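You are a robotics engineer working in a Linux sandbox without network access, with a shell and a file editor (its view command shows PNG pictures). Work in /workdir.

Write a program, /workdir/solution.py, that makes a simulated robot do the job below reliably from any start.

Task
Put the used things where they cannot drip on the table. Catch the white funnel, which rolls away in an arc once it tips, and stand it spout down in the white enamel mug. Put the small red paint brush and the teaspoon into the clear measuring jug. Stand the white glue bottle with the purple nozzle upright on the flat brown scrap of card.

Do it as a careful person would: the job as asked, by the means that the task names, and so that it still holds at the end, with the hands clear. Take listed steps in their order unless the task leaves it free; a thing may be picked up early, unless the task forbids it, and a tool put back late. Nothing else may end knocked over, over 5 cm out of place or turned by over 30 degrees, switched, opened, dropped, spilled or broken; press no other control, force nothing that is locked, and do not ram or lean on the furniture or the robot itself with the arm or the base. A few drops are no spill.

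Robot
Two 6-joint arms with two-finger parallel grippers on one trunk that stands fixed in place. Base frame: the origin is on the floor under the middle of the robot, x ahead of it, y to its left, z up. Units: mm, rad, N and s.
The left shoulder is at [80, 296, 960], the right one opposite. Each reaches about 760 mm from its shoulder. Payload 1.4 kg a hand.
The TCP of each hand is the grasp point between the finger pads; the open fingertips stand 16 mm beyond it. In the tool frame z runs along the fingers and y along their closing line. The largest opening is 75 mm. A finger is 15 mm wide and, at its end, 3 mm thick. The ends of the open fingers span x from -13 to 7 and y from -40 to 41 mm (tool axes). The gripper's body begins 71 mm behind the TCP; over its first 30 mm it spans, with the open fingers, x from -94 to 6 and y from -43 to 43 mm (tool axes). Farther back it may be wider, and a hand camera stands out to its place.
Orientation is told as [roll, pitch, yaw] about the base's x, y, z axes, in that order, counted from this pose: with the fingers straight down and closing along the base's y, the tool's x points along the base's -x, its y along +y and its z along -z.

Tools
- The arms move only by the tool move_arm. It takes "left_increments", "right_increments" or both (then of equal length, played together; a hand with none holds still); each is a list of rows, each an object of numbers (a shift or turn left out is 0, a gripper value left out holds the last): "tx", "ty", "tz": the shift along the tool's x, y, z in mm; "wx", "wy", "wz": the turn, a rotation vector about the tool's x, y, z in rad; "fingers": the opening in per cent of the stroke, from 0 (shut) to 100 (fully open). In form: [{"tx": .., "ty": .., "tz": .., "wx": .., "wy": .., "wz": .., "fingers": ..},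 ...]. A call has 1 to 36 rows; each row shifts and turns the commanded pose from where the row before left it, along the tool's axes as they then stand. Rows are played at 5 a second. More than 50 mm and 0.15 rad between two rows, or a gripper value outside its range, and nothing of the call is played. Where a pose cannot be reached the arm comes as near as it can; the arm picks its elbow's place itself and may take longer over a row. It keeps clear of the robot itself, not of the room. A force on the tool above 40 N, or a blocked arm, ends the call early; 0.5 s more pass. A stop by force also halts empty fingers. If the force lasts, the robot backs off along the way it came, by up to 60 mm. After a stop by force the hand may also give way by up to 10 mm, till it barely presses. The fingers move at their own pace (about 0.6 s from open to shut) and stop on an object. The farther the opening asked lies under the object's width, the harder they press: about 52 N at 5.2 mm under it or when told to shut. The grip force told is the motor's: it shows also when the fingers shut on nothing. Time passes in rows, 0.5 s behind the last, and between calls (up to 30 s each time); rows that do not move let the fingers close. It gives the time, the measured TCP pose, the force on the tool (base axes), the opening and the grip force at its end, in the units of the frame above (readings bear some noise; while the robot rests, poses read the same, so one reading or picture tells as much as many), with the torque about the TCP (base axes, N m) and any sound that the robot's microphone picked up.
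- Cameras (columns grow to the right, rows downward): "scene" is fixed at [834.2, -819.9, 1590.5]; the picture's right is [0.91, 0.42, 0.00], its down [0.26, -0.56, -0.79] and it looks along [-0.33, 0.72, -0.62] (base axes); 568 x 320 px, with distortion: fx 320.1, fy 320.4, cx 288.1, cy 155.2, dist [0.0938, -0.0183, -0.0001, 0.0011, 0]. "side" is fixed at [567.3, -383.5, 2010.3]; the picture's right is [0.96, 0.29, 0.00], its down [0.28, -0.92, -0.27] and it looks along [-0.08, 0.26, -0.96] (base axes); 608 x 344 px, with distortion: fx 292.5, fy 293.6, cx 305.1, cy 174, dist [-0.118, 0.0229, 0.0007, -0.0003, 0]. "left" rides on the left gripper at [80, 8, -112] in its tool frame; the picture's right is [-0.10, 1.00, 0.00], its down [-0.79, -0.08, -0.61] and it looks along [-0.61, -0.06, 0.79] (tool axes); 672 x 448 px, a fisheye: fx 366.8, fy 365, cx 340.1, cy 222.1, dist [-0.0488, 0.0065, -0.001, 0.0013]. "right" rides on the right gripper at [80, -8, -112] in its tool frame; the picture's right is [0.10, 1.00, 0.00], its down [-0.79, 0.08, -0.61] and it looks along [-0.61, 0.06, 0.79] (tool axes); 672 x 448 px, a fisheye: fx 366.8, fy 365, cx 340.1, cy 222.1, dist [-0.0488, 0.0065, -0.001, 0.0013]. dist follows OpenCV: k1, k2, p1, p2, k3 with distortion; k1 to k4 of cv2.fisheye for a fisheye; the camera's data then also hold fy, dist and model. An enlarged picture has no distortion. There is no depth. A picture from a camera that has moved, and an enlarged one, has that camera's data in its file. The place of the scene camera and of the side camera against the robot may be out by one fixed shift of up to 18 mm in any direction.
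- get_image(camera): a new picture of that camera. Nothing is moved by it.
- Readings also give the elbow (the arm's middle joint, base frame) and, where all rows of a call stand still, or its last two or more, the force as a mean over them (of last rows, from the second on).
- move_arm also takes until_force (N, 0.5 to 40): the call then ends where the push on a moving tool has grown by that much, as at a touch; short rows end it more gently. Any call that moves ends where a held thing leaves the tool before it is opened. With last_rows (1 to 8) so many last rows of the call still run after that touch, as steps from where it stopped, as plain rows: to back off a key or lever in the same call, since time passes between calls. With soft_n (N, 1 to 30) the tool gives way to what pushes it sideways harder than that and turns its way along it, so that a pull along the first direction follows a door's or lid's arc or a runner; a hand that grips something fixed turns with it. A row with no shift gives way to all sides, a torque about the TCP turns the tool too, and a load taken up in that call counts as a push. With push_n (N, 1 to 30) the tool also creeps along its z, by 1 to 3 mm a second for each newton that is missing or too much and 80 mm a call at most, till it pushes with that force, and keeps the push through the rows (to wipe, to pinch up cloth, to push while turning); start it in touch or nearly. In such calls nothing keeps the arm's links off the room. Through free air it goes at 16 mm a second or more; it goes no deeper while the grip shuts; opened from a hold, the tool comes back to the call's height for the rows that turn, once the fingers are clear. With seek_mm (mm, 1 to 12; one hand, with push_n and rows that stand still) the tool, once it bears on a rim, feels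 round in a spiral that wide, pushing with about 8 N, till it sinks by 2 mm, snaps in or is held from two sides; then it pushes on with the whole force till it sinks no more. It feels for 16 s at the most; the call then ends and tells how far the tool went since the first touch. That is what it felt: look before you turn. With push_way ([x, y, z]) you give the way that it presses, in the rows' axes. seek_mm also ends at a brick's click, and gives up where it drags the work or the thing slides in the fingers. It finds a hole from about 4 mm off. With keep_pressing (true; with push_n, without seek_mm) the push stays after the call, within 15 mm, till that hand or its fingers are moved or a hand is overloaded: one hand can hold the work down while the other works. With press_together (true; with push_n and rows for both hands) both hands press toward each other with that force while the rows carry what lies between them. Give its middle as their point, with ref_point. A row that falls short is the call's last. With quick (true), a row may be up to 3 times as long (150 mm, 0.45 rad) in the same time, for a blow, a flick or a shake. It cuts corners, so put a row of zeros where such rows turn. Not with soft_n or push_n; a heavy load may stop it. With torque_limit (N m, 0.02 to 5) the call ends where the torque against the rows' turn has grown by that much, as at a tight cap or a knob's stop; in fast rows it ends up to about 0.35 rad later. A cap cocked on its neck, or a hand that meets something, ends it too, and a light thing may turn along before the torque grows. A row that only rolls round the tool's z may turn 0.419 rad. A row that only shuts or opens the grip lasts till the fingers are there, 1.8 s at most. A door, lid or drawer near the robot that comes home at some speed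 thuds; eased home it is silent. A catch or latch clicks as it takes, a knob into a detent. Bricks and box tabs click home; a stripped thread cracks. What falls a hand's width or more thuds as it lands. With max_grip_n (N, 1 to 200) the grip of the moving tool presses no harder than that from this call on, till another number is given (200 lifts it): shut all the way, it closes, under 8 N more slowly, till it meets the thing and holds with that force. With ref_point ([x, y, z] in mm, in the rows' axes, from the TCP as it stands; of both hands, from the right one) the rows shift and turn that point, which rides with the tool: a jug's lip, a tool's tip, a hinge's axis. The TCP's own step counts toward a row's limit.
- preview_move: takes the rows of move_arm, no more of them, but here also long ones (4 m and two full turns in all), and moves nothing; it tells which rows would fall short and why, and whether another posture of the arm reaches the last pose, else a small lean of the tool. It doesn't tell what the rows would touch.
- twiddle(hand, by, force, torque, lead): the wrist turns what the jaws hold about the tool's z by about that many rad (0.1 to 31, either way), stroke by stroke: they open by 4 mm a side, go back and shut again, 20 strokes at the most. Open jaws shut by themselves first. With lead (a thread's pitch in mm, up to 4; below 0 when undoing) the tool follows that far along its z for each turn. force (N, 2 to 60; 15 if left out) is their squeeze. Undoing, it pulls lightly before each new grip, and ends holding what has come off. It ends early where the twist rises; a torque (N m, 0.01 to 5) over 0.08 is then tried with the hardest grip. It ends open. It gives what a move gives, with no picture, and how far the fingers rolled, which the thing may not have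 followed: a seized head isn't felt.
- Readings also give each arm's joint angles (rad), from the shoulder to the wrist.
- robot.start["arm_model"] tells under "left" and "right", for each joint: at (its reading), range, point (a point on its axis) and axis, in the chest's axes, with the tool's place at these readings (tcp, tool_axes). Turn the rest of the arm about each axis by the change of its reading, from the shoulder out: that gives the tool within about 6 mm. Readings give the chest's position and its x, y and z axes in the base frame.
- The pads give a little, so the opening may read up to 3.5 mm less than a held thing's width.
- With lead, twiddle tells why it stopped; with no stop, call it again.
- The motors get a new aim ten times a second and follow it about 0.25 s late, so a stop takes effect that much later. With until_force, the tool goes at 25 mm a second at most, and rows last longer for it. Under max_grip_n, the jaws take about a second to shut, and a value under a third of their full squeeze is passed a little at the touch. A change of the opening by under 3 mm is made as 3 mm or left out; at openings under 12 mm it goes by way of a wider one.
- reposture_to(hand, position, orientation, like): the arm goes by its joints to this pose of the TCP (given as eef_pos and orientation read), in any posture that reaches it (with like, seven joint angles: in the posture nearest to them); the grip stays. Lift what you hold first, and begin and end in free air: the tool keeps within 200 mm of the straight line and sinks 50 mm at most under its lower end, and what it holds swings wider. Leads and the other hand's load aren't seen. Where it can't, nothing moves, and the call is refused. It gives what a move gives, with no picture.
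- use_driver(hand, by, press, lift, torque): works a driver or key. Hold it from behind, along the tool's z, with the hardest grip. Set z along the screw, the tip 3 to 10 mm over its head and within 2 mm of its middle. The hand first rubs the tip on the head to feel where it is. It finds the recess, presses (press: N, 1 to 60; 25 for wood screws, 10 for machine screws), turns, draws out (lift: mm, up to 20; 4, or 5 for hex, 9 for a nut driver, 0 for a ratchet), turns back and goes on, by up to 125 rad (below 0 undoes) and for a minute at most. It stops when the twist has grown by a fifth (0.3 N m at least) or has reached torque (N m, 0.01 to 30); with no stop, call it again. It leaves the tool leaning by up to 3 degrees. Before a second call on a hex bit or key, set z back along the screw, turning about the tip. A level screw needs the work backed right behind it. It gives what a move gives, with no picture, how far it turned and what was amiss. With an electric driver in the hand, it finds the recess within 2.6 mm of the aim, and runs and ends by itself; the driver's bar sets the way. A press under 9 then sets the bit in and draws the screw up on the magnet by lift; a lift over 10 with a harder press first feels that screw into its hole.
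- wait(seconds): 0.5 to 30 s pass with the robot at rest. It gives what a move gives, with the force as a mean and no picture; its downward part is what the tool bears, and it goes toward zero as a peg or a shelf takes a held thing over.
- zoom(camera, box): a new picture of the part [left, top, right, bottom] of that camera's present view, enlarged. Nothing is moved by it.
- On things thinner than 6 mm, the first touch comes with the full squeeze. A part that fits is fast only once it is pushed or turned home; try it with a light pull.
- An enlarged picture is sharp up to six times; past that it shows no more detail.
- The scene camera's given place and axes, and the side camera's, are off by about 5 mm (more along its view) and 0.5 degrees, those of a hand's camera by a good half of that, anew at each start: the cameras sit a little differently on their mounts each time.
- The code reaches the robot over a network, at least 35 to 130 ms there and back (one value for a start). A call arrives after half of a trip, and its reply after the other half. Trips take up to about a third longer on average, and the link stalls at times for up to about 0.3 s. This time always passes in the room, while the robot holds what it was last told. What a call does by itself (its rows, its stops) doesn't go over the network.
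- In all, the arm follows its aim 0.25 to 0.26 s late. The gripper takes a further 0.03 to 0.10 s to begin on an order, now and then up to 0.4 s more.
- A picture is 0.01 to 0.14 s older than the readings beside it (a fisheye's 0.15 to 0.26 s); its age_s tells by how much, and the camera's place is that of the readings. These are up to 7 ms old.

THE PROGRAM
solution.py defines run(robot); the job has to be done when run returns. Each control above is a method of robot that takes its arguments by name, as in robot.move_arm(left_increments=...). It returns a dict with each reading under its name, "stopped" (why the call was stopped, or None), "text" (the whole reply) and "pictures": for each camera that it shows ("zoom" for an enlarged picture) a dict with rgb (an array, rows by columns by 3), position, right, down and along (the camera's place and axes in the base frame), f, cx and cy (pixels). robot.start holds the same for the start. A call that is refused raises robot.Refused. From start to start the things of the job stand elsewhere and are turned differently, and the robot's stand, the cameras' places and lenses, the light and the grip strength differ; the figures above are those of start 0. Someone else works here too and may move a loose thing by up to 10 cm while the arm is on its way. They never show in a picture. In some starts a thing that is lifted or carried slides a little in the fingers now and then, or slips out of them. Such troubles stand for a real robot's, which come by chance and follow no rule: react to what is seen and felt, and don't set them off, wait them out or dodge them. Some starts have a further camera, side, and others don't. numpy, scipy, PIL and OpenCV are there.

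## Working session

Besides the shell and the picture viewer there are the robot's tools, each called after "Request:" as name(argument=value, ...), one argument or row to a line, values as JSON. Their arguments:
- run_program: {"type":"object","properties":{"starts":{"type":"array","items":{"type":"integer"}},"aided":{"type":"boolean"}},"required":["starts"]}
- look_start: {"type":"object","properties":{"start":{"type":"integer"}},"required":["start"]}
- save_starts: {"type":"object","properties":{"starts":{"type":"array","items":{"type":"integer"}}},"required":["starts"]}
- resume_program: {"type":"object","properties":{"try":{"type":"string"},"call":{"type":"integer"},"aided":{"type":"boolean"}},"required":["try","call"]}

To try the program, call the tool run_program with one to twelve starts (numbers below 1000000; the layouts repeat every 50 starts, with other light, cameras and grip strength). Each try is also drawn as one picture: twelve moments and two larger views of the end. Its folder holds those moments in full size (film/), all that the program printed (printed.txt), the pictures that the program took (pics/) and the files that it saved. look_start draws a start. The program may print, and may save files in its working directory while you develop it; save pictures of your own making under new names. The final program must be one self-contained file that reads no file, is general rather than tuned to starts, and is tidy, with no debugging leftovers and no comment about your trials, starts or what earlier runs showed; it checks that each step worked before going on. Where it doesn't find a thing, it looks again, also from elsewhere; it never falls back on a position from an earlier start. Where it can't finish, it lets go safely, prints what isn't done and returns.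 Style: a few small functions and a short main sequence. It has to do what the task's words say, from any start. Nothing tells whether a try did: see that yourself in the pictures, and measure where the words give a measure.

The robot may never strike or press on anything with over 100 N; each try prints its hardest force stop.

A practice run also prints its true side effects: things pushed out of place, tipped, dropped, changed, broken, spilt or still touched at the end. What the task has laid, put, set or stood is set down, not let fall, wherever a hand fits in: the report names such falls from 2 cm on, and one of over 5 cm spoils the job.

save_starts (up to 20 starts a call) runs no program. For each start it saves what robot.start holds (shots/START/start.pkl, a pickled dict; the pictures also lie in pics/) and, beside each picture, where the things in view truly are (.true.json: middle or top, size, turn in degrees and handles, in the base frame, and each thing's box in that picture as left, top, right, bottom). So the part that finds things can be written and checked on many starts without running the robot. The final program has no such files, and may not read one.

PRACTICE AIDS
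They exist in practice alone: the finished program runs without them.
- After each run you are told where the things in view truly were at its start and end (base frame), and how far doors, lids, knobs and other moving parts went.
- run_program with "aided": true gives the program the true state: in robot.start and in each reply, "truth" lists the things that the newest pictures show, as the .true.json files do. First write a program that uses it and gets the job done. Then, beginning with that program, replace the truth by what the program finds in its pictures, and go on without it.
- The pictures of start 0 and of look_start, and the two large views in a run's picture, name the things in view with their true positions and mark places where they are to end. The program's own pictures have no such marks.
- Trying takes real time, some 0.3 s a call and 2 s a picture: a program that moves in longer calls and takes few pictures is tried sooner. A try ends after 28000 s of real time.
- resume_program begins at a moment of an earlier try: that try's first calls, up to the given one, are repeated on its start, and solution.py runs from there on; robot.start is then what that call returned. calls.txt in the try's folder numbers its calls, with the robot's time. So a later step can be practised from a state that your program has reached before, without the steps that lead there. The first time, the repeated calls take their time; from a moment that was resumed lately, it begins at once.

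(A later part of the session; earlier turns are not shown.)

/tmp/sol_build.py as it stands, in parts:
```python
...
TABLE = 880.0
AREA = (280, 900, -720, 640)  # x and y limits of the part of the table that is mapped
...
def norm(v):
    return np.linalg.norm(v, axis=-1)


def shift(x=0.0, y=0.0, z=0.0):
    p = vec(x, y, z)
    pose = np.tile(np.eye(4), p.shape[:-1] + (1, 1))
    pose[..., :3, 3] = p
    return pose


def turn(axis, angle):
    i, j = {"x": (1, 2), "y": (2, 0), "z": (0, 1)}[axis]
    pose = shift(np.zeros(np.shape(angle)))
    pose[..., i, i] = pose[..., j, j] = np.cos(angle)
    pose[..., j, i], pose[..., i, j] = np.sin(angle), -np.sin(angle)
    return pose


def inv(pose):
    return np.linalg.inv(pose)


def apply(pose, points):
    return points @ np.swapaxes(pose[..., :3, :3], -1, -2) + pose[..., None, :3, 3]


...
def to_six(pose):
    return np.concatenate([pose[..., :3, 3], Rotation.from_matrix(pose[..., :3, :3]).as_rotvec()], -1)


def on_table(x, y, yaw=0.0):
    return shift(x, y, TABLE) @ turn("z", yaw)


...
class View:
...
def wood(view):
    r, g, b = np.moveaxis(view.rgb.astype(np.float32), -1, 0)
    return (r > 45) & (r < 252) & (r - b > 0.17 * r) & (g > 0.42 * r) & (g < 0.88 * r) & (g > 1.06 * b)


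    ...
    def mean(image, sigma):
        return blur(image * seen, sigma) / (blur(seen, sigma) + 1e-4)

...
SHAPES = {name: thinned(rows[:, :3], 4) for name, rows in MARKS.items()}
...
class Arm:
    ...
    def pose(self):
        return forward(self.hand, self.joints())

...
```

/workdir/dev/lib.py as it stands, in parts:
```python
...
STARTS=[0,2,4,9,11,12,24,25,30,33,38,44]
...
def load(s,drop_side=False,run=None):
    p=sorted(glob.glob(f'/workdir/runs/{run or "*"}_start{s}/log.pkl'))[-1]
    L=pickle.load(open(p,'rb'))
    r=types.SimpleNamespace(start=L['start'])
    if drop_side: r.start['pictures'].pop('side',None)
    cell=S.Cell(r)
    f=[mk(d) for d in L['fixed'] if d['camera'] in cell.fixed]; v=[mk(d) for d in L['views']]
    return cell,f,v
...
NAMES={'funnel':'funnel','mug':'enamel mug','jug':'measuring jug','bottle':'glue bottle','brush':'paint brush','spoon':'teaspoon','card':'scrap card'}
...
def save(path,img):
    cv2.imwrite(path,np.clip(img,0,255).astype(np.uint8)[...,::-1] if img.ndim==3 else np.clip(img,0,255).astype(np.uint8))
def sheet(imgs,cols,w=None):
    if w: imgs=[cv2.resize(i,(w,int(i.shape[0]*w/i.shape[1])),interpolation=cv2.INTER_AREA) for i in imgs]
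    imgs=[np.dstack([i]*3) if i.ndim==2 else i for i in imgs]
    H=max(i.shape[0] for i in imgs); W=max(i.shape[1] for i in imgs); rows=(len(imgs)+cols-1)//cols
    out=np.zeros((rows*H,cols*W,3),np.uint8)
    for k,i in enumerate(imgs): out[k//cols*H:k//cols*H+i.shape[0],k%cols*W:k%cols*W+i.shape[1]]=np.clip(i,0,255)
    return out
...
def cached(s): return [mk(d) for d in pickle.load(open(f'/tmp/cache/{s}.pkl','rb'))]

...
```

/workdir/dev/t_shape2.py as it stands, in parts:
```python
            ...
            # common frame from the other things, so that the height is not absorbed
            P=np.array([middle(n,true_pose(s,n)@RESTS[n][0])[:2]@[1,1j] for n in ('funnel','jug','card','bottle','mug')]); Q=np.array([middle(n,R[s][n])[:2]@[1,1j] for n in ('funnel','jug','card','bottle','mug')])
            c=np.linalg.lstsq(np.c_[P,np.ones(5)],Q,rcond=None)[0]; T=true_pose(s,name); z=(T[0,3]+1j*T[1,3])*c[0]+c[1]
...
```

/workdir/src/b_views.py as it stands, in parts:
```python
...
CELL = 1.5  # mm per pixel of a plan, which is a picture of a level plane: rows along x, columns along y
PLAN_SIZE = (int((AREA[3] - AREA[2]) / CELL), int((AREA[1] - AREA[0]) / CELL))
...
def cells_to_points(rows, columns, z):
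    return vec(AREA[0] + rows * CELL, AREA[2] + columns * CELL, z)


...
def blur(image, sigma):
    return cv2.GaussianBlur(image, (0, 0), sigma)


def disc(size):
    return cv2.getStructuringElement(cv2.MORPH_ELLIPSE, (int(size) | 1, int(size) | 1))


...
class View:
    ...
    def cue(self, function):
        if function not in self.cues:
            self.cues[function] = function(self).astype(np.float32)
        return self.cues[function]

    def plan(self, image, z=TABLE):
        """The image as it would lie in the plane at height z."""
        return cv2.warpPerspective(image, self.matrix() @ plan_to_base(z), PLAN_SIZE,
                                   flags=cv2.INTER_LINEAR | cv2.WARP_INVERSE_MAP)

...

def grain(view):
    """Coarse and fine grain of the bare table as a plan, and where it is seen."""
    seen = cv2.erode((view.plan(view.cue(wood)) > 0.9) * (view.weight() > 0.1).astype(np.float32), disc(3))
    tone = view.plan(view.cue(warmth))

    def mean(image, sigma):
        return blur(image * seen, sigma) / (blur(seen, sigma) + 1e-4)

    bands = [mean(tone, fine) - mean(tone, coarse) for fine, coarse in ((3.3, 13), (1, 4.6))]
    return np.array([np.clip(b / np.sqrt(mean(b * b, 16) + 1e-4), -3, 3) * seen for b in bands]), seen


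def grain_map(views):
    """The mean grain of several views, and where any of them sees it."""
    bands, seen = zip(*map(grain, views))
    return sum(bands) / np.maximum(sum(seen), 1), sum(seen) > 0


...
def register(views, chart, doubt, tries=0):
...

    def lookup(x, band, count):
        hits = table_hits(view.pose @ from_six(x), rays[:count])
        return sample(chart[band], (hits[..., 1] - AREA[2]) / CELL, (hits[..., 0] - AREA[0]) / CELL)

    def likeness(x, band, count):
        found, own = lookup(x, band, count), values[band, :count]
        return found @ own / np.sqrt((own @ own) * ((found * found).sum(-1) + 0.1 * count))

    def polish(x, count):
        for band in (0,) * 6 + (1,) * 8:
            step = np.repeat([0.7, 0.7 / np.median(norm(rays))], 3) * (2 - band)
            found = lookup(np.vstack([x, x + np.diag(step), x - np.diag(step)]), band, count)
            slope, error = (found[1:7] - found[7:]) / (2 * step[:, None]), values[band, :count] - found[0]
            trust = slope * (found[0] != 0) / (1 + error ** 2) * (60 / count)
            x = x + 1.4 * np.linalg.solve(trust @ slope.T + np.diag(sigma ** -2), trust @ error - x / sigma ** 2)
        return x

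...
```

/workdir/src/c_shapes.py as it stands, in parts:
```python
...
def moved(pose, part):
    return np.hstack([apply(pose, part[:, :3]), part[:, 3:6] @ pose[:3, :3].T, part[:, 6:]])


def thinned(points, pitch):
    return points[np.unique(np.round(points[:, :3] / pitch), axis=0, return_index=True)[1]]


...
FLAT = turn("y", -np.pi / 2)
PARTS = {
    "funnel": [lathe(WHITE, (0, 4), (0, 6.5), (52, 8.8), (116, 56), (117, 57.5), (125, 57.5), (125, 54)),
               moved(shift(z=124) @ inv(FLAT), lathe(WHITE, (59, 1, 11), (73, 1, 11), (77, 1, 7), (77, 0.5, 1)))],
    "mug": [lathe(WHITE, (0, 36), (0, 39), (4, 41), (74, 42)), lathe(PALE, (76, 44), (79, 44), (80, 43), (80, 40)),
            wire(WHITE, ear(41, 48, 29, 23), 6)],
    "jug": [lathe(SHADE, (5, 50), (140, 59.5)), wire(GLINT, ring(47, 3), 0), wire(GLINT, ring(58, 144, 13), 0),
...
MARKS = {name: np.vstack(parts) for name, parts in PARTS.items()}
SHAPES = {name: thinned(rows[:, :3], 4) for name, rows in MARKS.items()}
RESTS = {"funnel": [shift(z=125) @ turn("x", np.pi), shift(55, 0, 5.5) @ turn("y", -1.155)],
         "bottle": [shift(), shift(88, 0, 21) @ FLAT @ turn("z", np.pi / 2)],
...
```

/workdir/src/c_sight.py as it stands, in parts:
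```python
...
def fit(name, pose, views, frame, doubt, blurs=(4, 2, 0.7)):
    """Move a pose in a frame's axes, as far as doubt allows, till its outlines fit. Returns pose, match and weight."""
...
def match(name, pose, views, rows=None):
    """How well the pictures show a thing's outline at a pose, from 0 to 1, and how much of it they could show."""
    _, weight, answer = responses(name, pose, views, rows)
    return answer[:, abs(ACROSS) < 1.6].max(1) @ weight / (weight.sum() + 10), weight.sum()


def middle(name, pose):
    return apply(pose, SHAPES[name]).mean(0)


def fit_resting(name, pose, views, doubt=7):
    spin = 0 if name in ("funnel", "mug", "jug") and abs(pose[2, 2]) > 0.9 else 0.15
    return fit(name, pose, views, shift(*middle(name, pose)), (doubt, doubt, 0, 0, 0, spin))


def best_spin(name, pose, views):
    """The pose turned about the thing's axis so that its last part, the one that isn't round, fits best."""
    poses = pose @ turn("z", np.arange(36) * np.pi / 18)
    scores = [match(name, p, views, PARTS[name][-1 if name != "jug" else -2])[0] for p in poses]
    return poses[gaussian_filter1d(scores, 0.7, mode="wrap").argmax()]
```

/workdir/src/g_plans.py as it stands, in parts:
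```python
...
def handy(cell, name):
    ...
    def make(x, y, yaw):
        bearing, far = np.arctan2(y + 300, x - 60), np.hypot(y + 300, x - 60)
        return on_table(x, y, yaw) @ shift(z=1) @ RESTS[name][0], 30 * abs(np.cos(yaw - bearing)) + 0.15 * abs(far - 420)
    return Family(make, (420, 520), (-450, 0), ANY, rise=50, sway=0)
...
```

View /tmp/a.png

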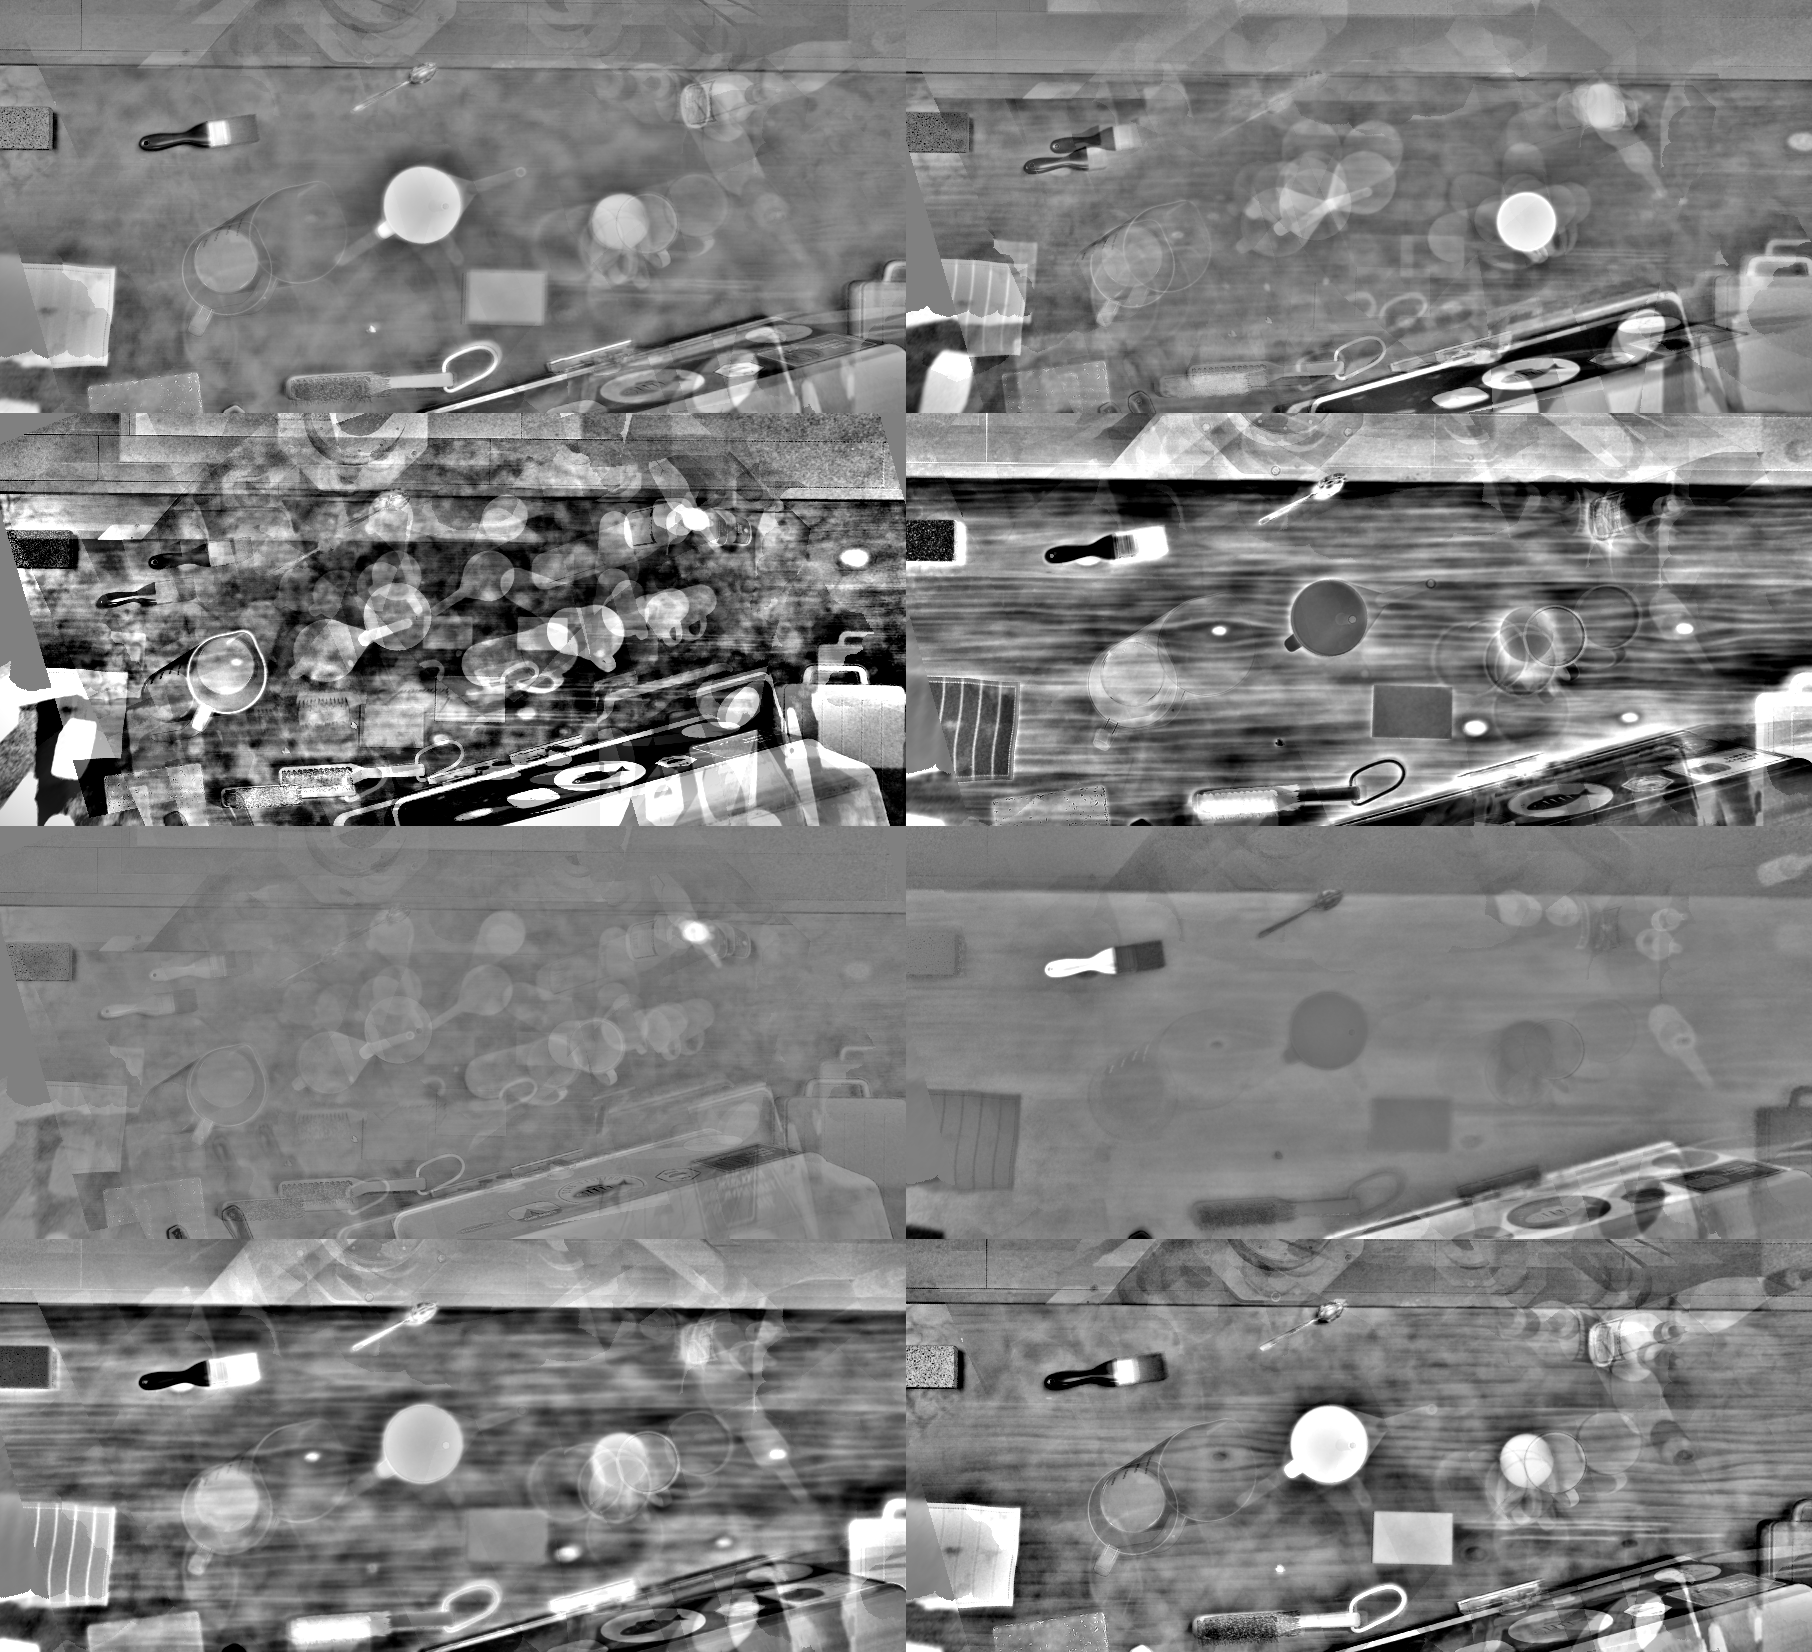

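```bash
cd /workdir; python - <<'E'
p='src/c_shapes.py'; s=open(p).read()
a=s.index('RESTS = {')
s=s[:a]+'''# The ways a thing can rest on the table, each with the height at which its section is easiest to spot.
RESTS = {"funnel": [(shift(z=125) @ turn("x", np.pi), 4), (shift(55, 0, 5.5) @ turn("y", -1.155), 30)],
         "bottle": [(shift(), 140), (shift(88, 0, 21) @ FLAT @ turn("z", np.pi / 2), 21)],
         "brush": [(shift(88, 0, 6.5) @ FLAT, 6)], "spoon": [(shift(70, 0, 7) @ FLAT, 6)],
         "mug": [(shift(), 78)], "jug": [(shift(), 147)], "card": [(shift(), 2)]}
'''
open(p,'w').write(s)
p='src/b_views.py'; s=open(p).read()
old=s[s.index('def grain(view):'):s.index('def grain_map')]
new='''def band(image, seen, fine, coarse):
    """The detail of an image between two scales, from where it is seen alone."""
    sharp, soft = (blur(image * seen, sigma) / (blur(seen, sigma) + 1e-4) for sigma in (fine, coarse))
    return sharp - soft


def grain(view):
    """Coarse and fine grain of the bare table as a plan, and where it is seen."""
    seen = cv2.erode((view.plan(view.cue(wood)) > 0.9) * (view.weight() > 0.1).astype(np.float32), disc(3))
    tone, cover = view.plan(view.cue(warmth)), blur(seen, 16) + 1e-4
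    bands = [band(tone, seen, *scales) for scales in ((3.3, 13), (1, 4.6))]
    return np.array([np.clip(b / np.sqrt(blur(b * b * seen, 16) / cover + 1e-4), -3, 3) * seen for b in bands]), seen


'''
s=s.replace(old,new).replace('def lookup(x, band, count)','def lookup(x, layer, count)').replace('chart[band]','chart[layer]').replace('def likeness(x, band, count)','def likeness(x, layer, count)').replace('lookup(x, band, count), values[band, :count]','lookup(x, layer, count), values[layer, :count]').replace('for band in (0,) * 6','for layer in (0,) * 6').replace('(2 - band)','(2 - layer)').replace(']), band, count)',']), layer, count)').replace('values[band, :count]','values[layer, :count]')
open(p,'w').write(s)
p='src/c_sight.py'; s=open(p).read()
a=s.index('def fit_resting')
s=s[:a]+'''def fit_resting(name, pose, views, doubt=7):
    spin = 0 if name in ("funnel", "mug", "jug") and abs(pose[2, 2]) > 0.9 else doubt / 45
    return fit(name, pose, views, shift(*middle(name, pose)), (doubt, doubt, 0, 0, 0, spin))


def relief(views, colour, z):
    """The views' common picture of the level plane at height z: what stands out there in a colour."""
    total, weights = 0, 1
    for view in views:
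        weight = view.weight(z)
        if weight.any():
            detail = band(view.plan(view.cue(logs) @ colour.astype(np.float32), z), weight, 1, 6)
            total, weights = total + weight * detail / (0.5 + abs(detail)), weights + weight
    return np.zeros(PLAN_SIZE[::-1], np.float32) + total / weights


def stencil(rows):
    """A filter that answers to these marks of a level section, centred on the origin."""
    image = np.zeros((141, 141), np.float32)
    for offset, edge, line in ((-2.5, 1, -1), (0, 0, 2), (2.5, -1, -1)):
        place = np.round((rows[:, :2] + offset * (1 + rows[:, 9:]) * rows[:, 3:5]) / CELL).astype(int) + 70
        np.add.at(image, tuple(place.T), np.where(rows[:, 9] > 0, line, edge))
    return blur(image, 1)


def seeds(name, rest, height, views, count=3):
    """Likely poses of a thing that rests on the table in one way."""
    rows = moved(rest, MARKS[name])
    rows = thinned(rows[(abs(rows[:, 2] - height) < 6) & (abs(rows[:, 5]) < 0.35)] * [1, 1, 0, *[1] * 7], 3)
    layers = [(relief(views, colour, TABLE + height), rows[(rows[:, 6:9] == colour).all(1)])
              for colour in np.unique(rows[:, 6:9], axis=0)]
    yaws = np.arange(48) * np.pi / 24
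    scores = np.array([sum(cv2.filter2D(image, -1, stencil(moved(turn("z", yaw), part))) for image, part in layers)
                       for yaw in yaws])
    best = scores.max(0)
    for _ in range(count):
        row, column = np.unravel_index(best.argmax(), best.shape)
        cv2.circle(best, (int(column), int(row)), 15, -1e3, -1)
        yield on_table(*cells_to_points(row, column, 0)[:2], yaws[scores[:, row, column].argmax()]) @ rest


def best_spin(name, pose, views):
    """The pose turned about the thing's axis so that its last part, the one that isn't round, fits best."""
    poses = pose @ turn("z", np.arange(36) * np.pi / 18)
    scores = [match(name, p, views, PARTS[name][-1])[0] for p in poses]
    return poses[gaussian_filter1d(scores, 0.7, mode="wrap").argmax()]
'''
open(p,'w').write(s)
E
sed -i 's/RESTS\[name\]\[0\]/RESTS[name][0][0]/; s/RESTS\[n\]\[0\]/RESTS[n][0][0]/' dev/*.py src/g_plans.py
cd dev; cat > t_seek.py <<'E'
from lib import *
R=pickle.load(open('/tmp/cache/fits.pkl','rb'))
for s in STARTS[int(sys.argv[1])::2]:
    V=cached(s); o=[]
    if len(sys.argv)>2: V=[v for v in V if v.camera in sys.argv[2].split(',')]
    t=time.time()
    for name in NAMES:
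        res=[]
        for k,(rest,h) in enumerate(RESTS[name]):
            for j,p in enumerate(seeds(name,rest,h,V)):
                if abs(p[2,2])>0.9 and name!='card': p=best_spin(name,p,V)
                q,m,w=fit_resting(name,p,V); d=norm(middle(name,q)-middle(name,R[s][name])); a=np.degrees(norm(to_six(inv(q)@R[s][name])[3:]))
                res.append((m,w,d,a,k,j))
        good=[r for r in res if r[2]<25 and r[4]==0]; bad=[r for r in res if r not in good]
        g=max(good) if good else None; b=max(bad) if bad else (0,0,0,0,0,0)
        o.append('%s '%name[:3]+('#%d %.2f d%.0f a%.0f'%(g[5],g[0],g[2],g[3]) if g else 'MISS')+' /%.2f'%b[0])
    print(s,' | '.join(o),'%.0fs'%(time.time()-t),flush=True)
E
python - <<'E'
import sys; sys.path.insert(0,'/workdir/dev')
from lib import *
V=cached(0); print([(v.camera,v.rgb.shape[:2]) for v in V])
E
export OMP_NUM_THREADS=1 OPENBLAS_NUM_THREADS=1; (python t_seek.py 0 > /tmp/o0.txt 2>&1 & python t_seek.py 1 > /tmp/o1.txt 2>&1; wait); cat /tmp/o0.txt /tmp/o1.txt
```

```text
[('side', (346, 608)), ('side', (346, 608)), ('side', (346, 608)), ('side', (346, 608)), ('side', (346, 608)), ('scene', (319, 568)), ('scene', (319, 568)), ('scene', (319, 568)), ('scene', (319, 568)), ('scene', (319, 568)), ('scene', (319, 568)), ('scene', (319, 568)), ('left', (580, 980)), ('left', (580, 980)), ('left', (580, 980)), ('left', (580, 980)), ('left', (580, 980)), ('right', (580, 980)), ('right', (580, 980)), ('right', (580, 980)), ('right', (580, 980)), ('right', (580, 980)), ('left', (580, 980)), ('right', (580, 980))]
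0 fun #0 0.65 d0 a1 /0.30 | mug #0 0.61 d1 a4 /0.25 | jug #0 0.56 d1 a6 /0.35 | bot #0 0.56 d0 a177 /0.25 | bru #2 0.64 d1 a0 /0.26 | spo MISS /0.34 | car #0 0.64 d0 a0 /0.30 19s
4 fun #0 0.67 d0 a4 /0.37 | mug #0 0.65 d0 a2 /0.22 | jug #0 0.54 d1 a0 /0.33 | bot #0 0.60 d0 a179 /0.23 | bru #0 0.63 d1 a0 /0.34 | spo MISS /0.33 | car #0 0.68 d0 a0 /0.35 18s
11 fun #0 0.65 d0 a3 /0.30 | mug #0 0.60 d0 a2 /0.32 | jug #0 0.57 d1 a3 /0.30 | bot #0 0.57 d0 a179 /0.28 | bru #0 0.68 d0 a0 /0.37 | spo #1 0.65 d0 a0 /0.48 | car #0 0.69 d1 a180 /0.49 20s
24 fun #0 0.60 d0 a5 /0.29 | mug #0 0.62 d1 a2 /0.16 | jug #0 0.59 d1 a3 /0.29 | bot #0 0.51 d0 a1 /0.44 | bru #0 0.65 d0 a0 /0.25 | spo #0 0.59 d1 a0 /0.38 | car #0 0.67 d0 a0 /0.43 19s
30 fun #0 0.65 d0 a1 /0.31 | mug #0 0.61 d0 a4 /0.17 | jug #0 0.56 d0 a1 /0.32 | bot #0 0.48 d0 a179 /0.27 | bru #0 0.65 d0 a0 /0.40 | spo #0 0.56 d1 a0 /0.34 | car #0 0.69 d1 a180 /0.46 19s
38 fun #0 0.66 d0 a2 /0.33 | mug #0 0.61 d0 a0 /0.21 | jug #0 0.56 d0 a1 /0.29 | bot #0 0.57 d1 a1 /0.23 | bru #0 0.62 d0 a0 /0.30 | spo #0 0.58 d0 a0 /0.44 | car #0 0.67 d0 a0 /0.34 18s
2 fun #0 0.67 d0 a3 /0.29 | mug #0 0.57 d0 a1 /0.26 | jug #2 0.57 d1 a5 /0.33 | bot #0 0.56 d0 a179 /0.25 | bru #0 0.66 d0 a0 /0.35 | spo #0 0.67 d0 a0 /0.44 | car #0 0.60 d1 a180 /0.46 21s
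9 fun #0 0.67 d0 a1 /0.31 | mug #0 0.63 d0 a3 /0.17 | jug #0 0.56 d0 a3 /0.32 | bot #0 0.56 d0 a1 /0.25 | bru #0 0.65 d0 a0 /0.34 | spo #0 0.68 d2 a0 /0.45 | car #0 0.69 d1 a0 /0.45 19s
12 fun #0 0.68 d0 a3 /0.27 | mug #0 0.54 d1 a3 /0.14 | jug #0 0.56 d0 a1 /0.30 | bot #0 0.48 d0 a180 /0.29 | bru #0 0.71 d0 a0 /0.34 | spo #0 0.59 d0 a0 /0.44 | car #0 0.68 d1 a180 /0.33 18s
25 fun #0 0.67 d0 a1 /0.28 | mug #0 0.59 d0 a1 /0.23 | jug #0 0.56 d1 a2 /0.29 | bot #0 0.59 d0 a1 /0.25 | bru #0 0.67 d0 a0 /0.36 | spo #0 0.58 d1 a0 /0.40 | car #0 0.55 d1 a180 /0.45 20s
33 fun #0 0.69 d0 a1 /0.31 | mug #0 0.62 d1 a5 /0.19 | jug #0 0.57 d0 a2 /0.28 | bot #0 0.57 d1 a173 /0.22 | bru #0 0.68 d0 a0 /0.29 | spo #2 0.62 d1 a0 /0.43 | car #0 0.69 d0 a0 /0.42 22s
44 fun #0 0.67 d0 a1 /0.35 | mug #0 0.61 d1 a5 /0.21 | jug #0 0.57 d0 a1 /0.21 | bot #0 0.56 d0 a1 /0.27 | bru #0 0.60 d1 a0 /0.36 | spo #0 0.56 d0 a0 /0.46 | car #0 0.67 d1 a180 /0.00 20s
```

```bash
cd /workdir/dev; cat > t_seek2.py <<'E'
from lib import *
R=pickle.load(open('/tmp/cache/fits.pkl','rb'))
name=sys.argv[1]; out=[]
for s in map(int,sys.argv[2].split(',')):
    V=cached(s)
    if len(sys.argv)>3: V=[v for v in V if v.camera in sys.argv[3].split(',')]
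    rest,h=RESTS[name][0]
    W=[v.weight(TABLE+h)[...,None] for v in V]
    im=sum(v.plan(v.rgb,TABLE+h)*w for v,w in zip(V,W))/(sum(W)+1e-3); im=np.ascontiguousarray(im.astype(np.uint8))
    for j,p in enumerate(seeds(name,rest,h,V,6)):
        q,m,w=fit_resting(name,p,V)
        pts=apply(q,SHAPES[name][::3])
        for x,y,_ in pts: cv2.circle(im,(int((y-AREA[2])/CELL),int((x-AREA[0])/CELL)),0,(0,255,0),-1)
        x,y,_=pts.mean(0); cv2.putText(im,'%d %.2f'%(j,m),(int((y-AREA[2])/CELL),int((x-AREA[0])/CELL)-12),0,0.5,(255,255,0),1)
    out+=[im,128+250*relief(V,MARKS[name][-1,6:9],TABLE+h)]
save('/tmp/a.png',sheet(out,2))
E
python t_seek2.py spoon 0,4,11
```

```text
(no output)
```

View /tmp/a.png

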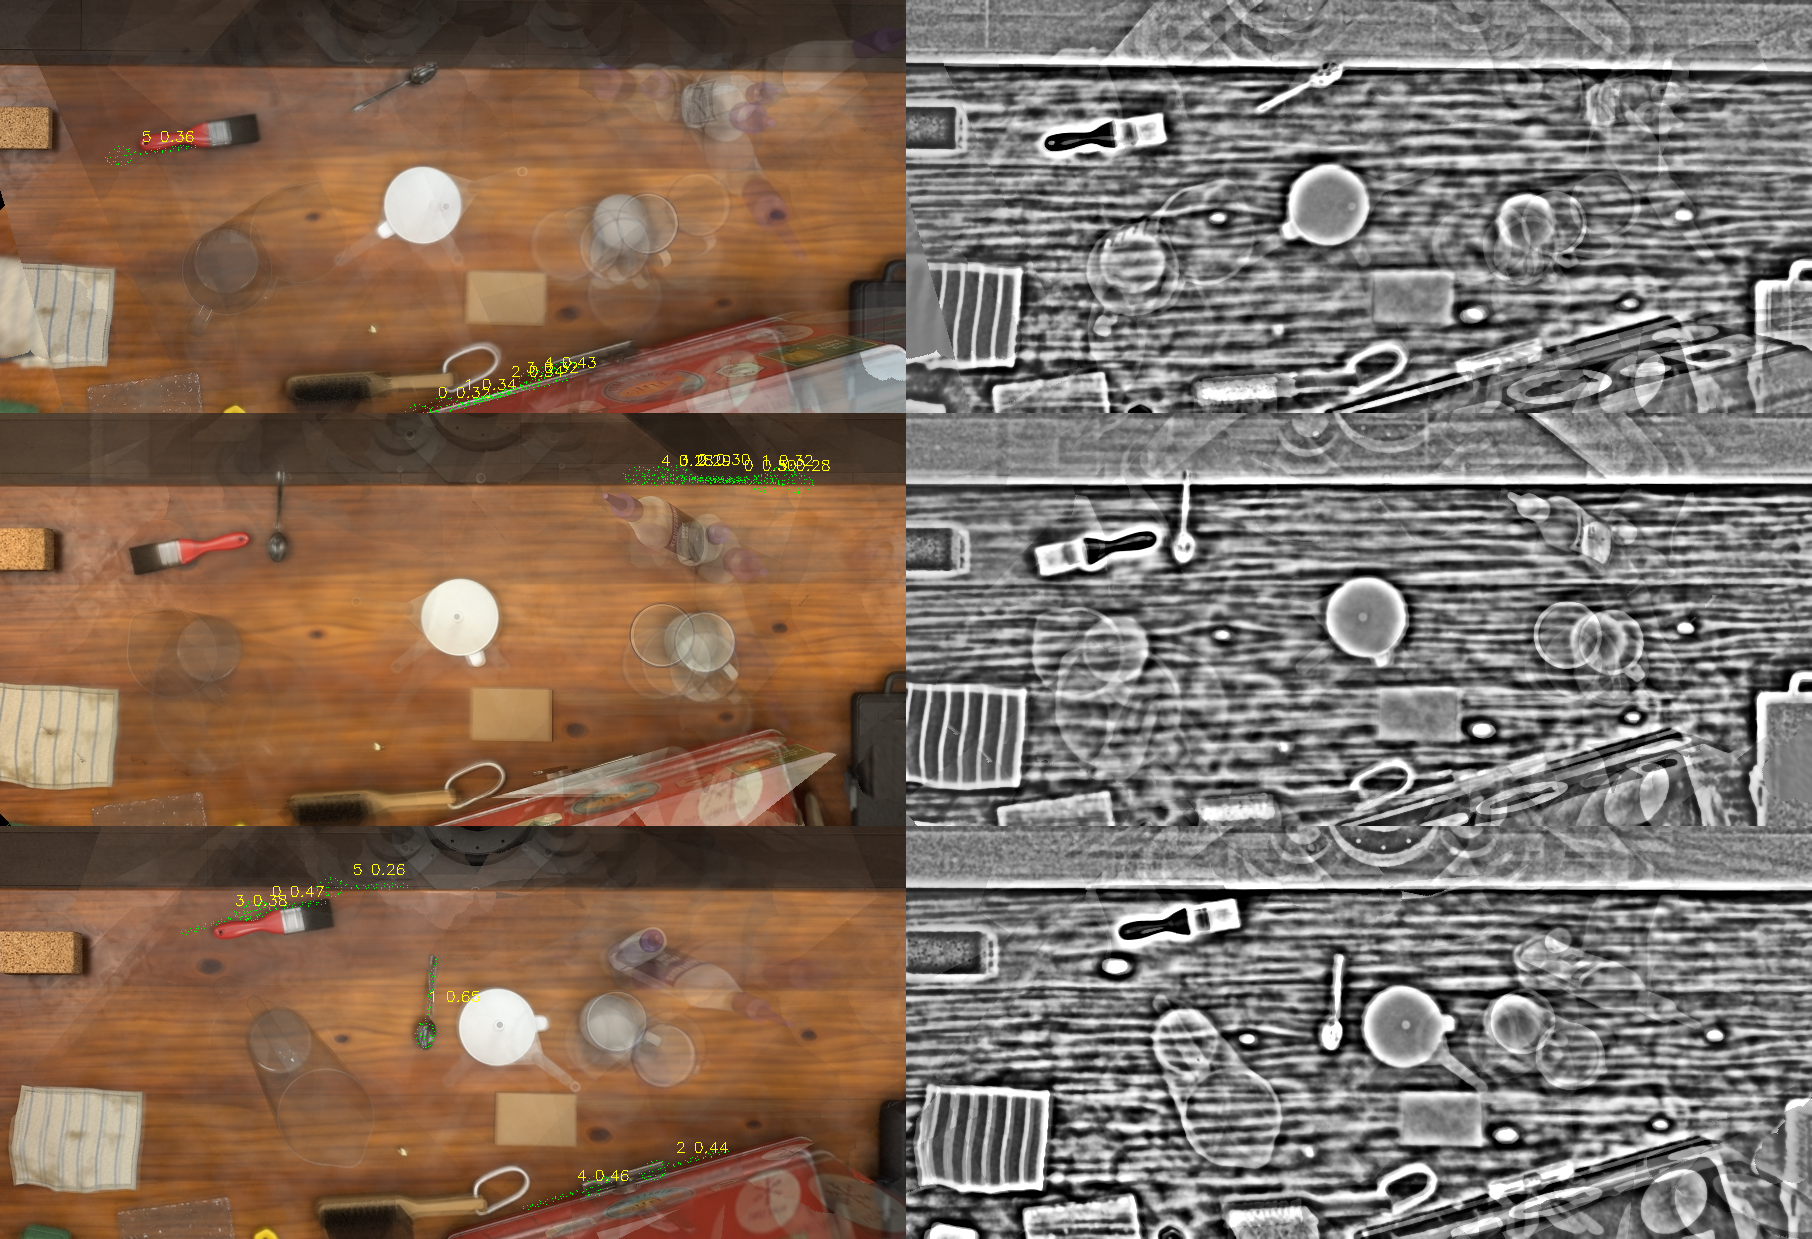

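```bash
cd /workdir/dev; cat > t_height.py <<'E'
from lib import *
def bare(view): return cv2.morphologyEx(wood(view).astype(np.uint8),cv2.MORPH_OPEN,disc(5))
out=[]
for s in map(int,sys.argv[1].split(',')):
    V=cached(s)
    if len(sys.argv)>2: V=[v for v in V if v.camera in sys.argv[2].split(',')]
    t=time.time()
    W=[v.weight() for v in V]
    im=sum(v.plan(v.rgb)*w[...,None] for v,w in zip(V,W))/(sum(W)[...,None]+1e-3)
    share=sum(v.plan(v.cue(bare))*w for v,w in zip(V,W))/(sum(W)+1e-3)
    H=np.zeros_like(share); alive=share<0.25
    for z in range(0,360,20):
        free=sum(v.plan(v.cue(bare),TABLE+z)*(v.weight(TABLE+z)>0) for v in V if v.pose[2,3]>TABLE+z+60)
        alive&=free<0.9
        H[alive]=z+20
    print(time.time()-t)
    out+=[im,255*share,cv2.applyColorMap((H*0.7).astype(np.uint8),cv2.COLORMAP_TURBO)[...,::-1]]
save('/tmp/a.png',sheet(out,3,640))
E
python t_height.py 0,4,11,24,33 scene,left,right
```

```text
1.8321940898895264
1.6381688117980957
1.882645606994629
1.549154281616211
2.2125582695007324
```

View /tmp/a.png

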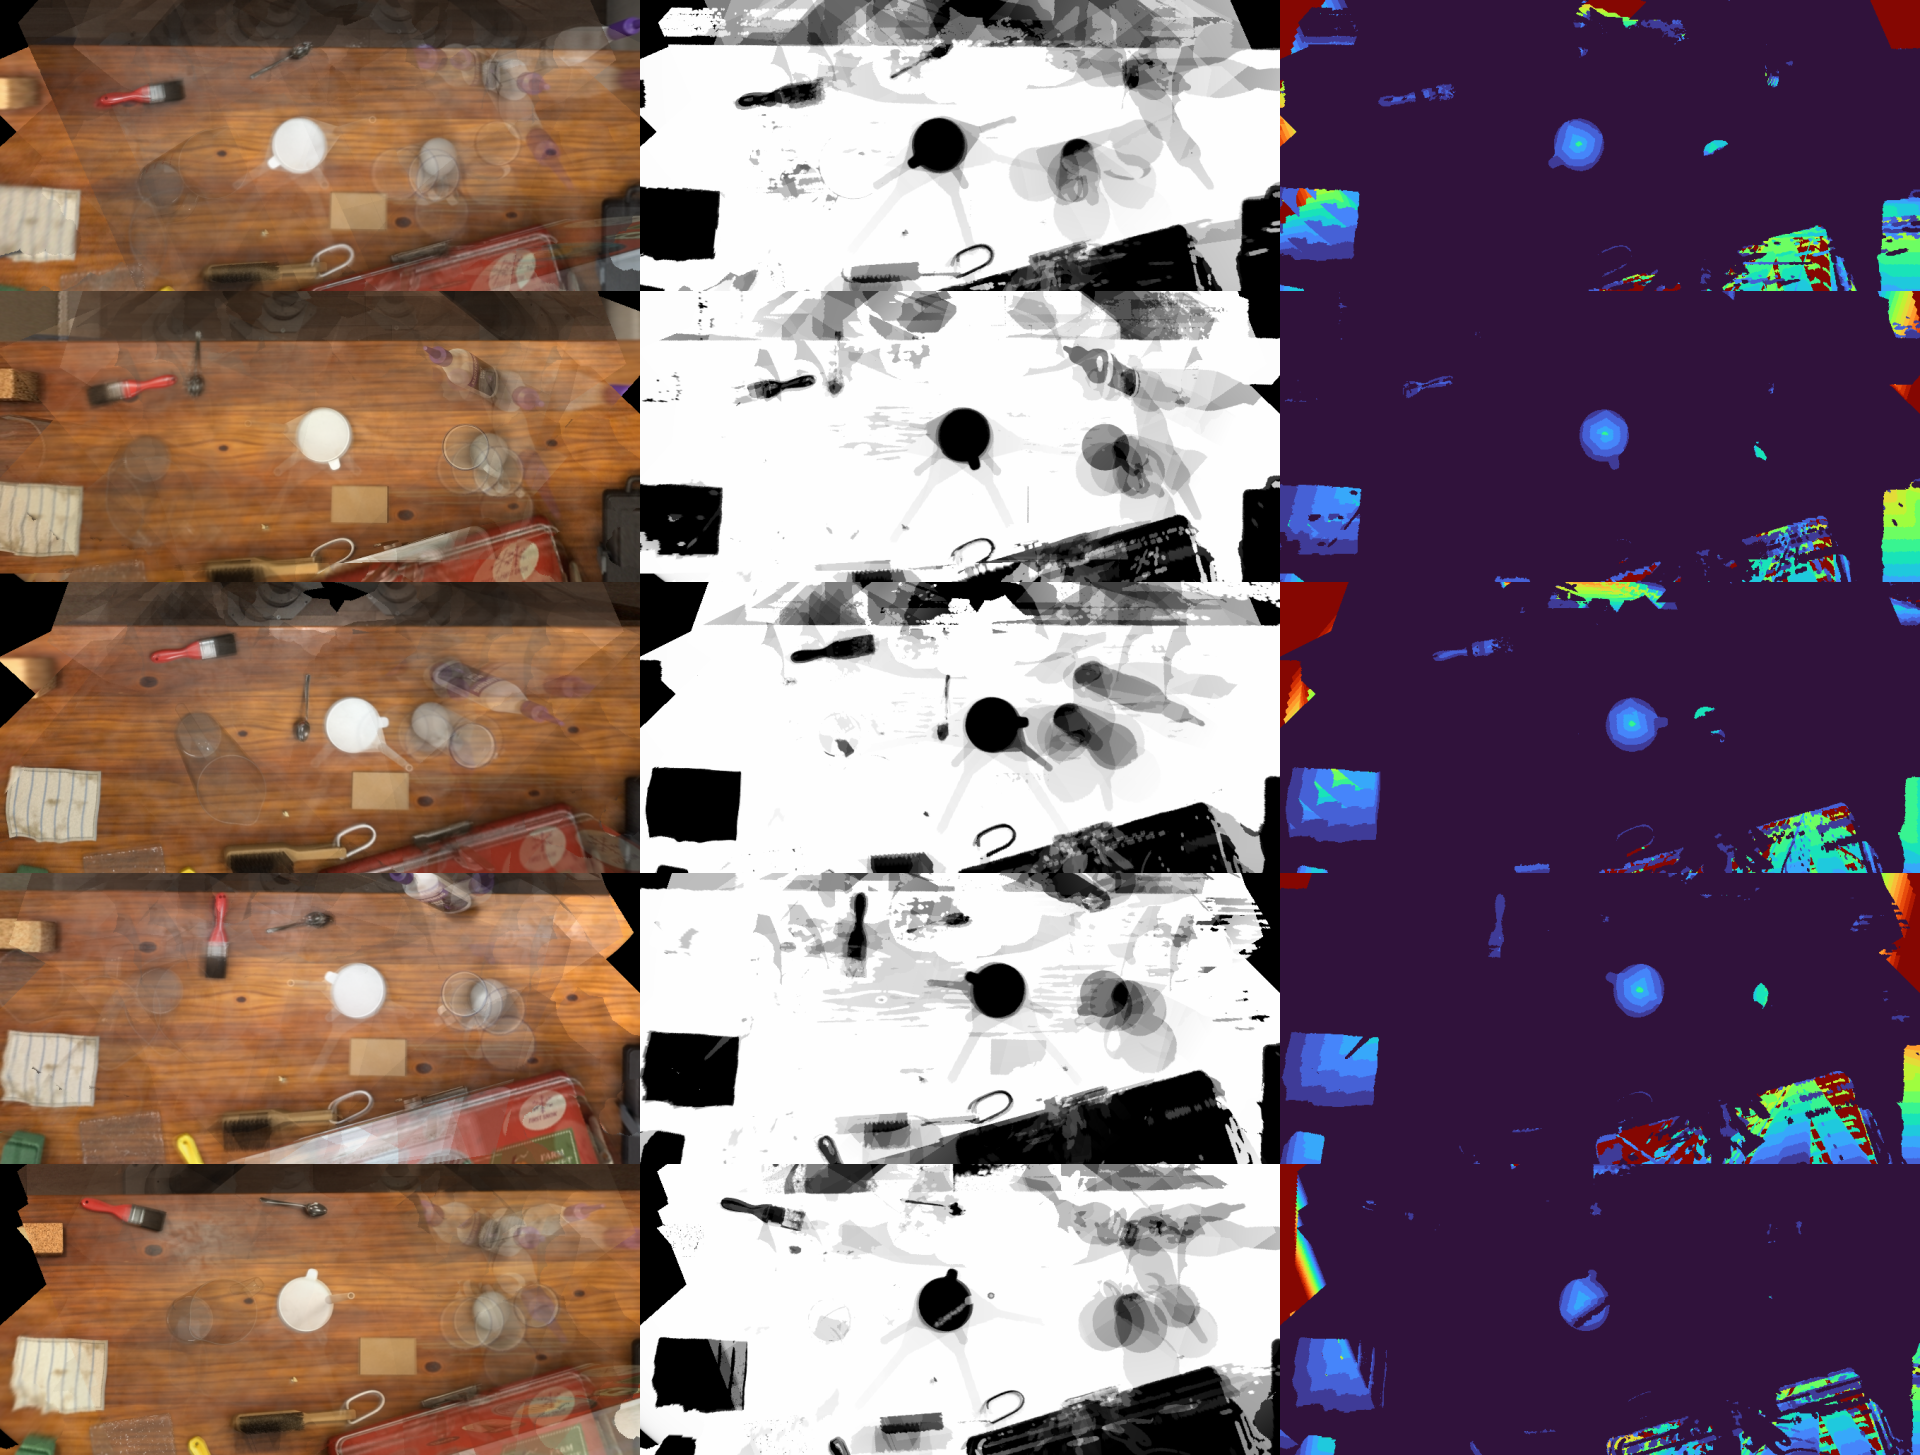

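```bash
cd /workdir/dev; cat > t_rank.py <<'E'
from lib import *
R=pickle.load(open('/tmp/cache/fits.pkl','rb'))
def built_up(views):
    weights=[v.weight() for v in views]
    covered=sum(w*(0.55-v.plan(v.cue(wood))) for v,w in zip(views,weights))>0
    covered=cv2.morphologyEx(cv2.morphologyEx(covered.astype(np.uint8),cv2.MORPH_CLOSE,disc(9)),cv2.MORPH_OPEN,disc(25))
    labels=cv2.connectedComponents(covered)[1]
    return np.isin(labels,labels[-30:][covered[-30:]>0])
def relief(views,colour,z,coarse,sat,clip):
    total,weights=0,1
    for view in views:
        weight=view.weight(z)
        if weight.any():
            tone=view.plan(view.cue(logs)@colour.astype(np.float32),z)
            if clip: tone=np.maximum(tone,np.median(tone[weight>0])-clip)
            d=band(tone,weight,1,coarse)
            total,weights=total+weight*d/(sat+abs(d)),weights+weight
    return total/weights
ims=[]
for s in STARTS[int(sys.argv[1])::2]:
    V=cached(s); V=[v for v in V if v.camera in sys.argv[2].split(',')]
    B=built_up(V); W=[v.weight() for v in V]
    im=sum(v.plan(v.rgb)*w[...,None] for v,w in zip(V,W))/(sum(W)[...,None]+1e-3); im[cv2.morphologyEx(B.astype(np.uint8),cv2.MORPH_GRADIENT,disc(3))>0]=(0,255,0); ims.append(im)
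    ok=cv2.dilate(B.astype(np.uint8),disc(40))==0; ok[-60:]=0
    o=[]
    for par in ((6,0.5,0),(14,1,0),(14,1,1),(14,2,1)):
      o.append('|')
      for name in ('spoon','brush','jug','card'):
        rest,height=RESTS[name][0]
        rows=moved(rest,MARKS[name]); rows=thinned(rows[(abs(rows[:,2]-height)<6)&(abs(rows[:,5])<0.35)]*[1,1,0,*[1]*7],3)
        layers=[(relief(V,c,TABLE+height,*par),rows[(rows[:,6:9]==c).all(1)]) for c in np.unique(rows[:,6:9],axis=0)]
        best=np.max([sum(cv2.filter2D(im,-1,stencil(moved(turn('z',y),p))) for im,p in layers) for y in np.arange(48)*np.pi/24],0)
        c=(R[s][name]@inv(rest))[:2,3]; rr,cc=np.mgrid[:best.shape[0],:best.shape[1]]; d=norm(cells_to_points(rr,cc,0)[...,:2]-c)
        o.append('%.2f'%(best[d<8].max()/best[(d>60)&ok].max()))
    print(s,*o,flush=True)
save('/tmp/a%s.png'%sys.argv[1],sheet(ims,3,640))
E
export OMP_NUM_THREADS=1 OPENBLAS_NUM_THREADS=1; (python t_rank.py 0 scene,left,right > /tmp/o0.txt 2>&1 & python t_rank.py 1 side,scene,left,right > /tmp/o1.txt 2>&1; wait); cat /tmp/o0.txt /tmp/o1.txt; python -c "
import cv2,numpy as np; cv2.imwrite('/tmp/a.png',np.vstack([cv2.imread('/tmp/a0.png'),cv2.imread('/tmp/a1.png')]))"
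```

```text
0 | 0.97 2.60 2.47 2.64 | 0.94 2.25 1.92 2.21 | 0.96 2.33 2.07 2.22 | 0.95 2.36 1.95 2.02
4 | 0.75 1.57 1.96 2.72 | 0.73 1.45 2.07 2.46 | 0.77 1.46 2.33 2.38 | 0.76 1.49 2.18 2.12
11 | 0.87 1.90 2.43 1.88 | 0.83 1.96 2.40 1.80 | 0.97 1.98 2.55 1.84 | 1.02 2.01 2.30 1.72
24 | 1.18 1.53 1.73 2.62 | 1.03 1.44 1.36 2.48 | 1.02 1.50 1.55 2.46 | 1.03 1.53 1.47 2.31
30 | 1.15 2.16 2.31 2.11 | 0.96 1.84 2.06 1.96 | 0.96 1.95 2.05 1.99 | 0.95 2.00 1.92 1.88
38 | 1.20 2.47 1.29 2.30 | 1.11 2.06 1.06 2.17 | 1.16 2.10 1.01 2.19 | 1.20 2.15 1.00 2.04
2 | 1.21 1.93 3.94 1.69 | 1.13 1.92 3.63 1.49 | 1.39 1.95 3.35 1.54 | 1.36 1.93 3.02 1.43
9 | 1.22 1.54 3.31 1.89 | 1.07 1.62 2.72 1.77 | 1.32 1.69 2.82 1.81 | 1.45 1.70 2.61 1.65
12 | 1.31 2.17 2.08 2.06 | 1.08 2.07 1.92 1.92 | 1.09 2.11 2.08 1.98 | 1.15 2.11 1.88 1.87
25 | 1.11 2.04 3.30 1.38 | 0.92 1.92 3.12 1.27 | 1.20 2.04 3.51 1.29 | 1.31 2.03 3.32 1.20
33 | 0.95 1.99 3.19 1.95 | 1.22 1.81 2.66 1.77 | 1.35 1.88 3.15 1.83 | 1.27 1.91 2.85 1.63
44 | 1.25 1.90 3.61 2.08 | 1.31 1.76 3.23 1.93 | 1.36 1.84 3.23 2.05 | 1.36 1.91 2.94 1.82
```

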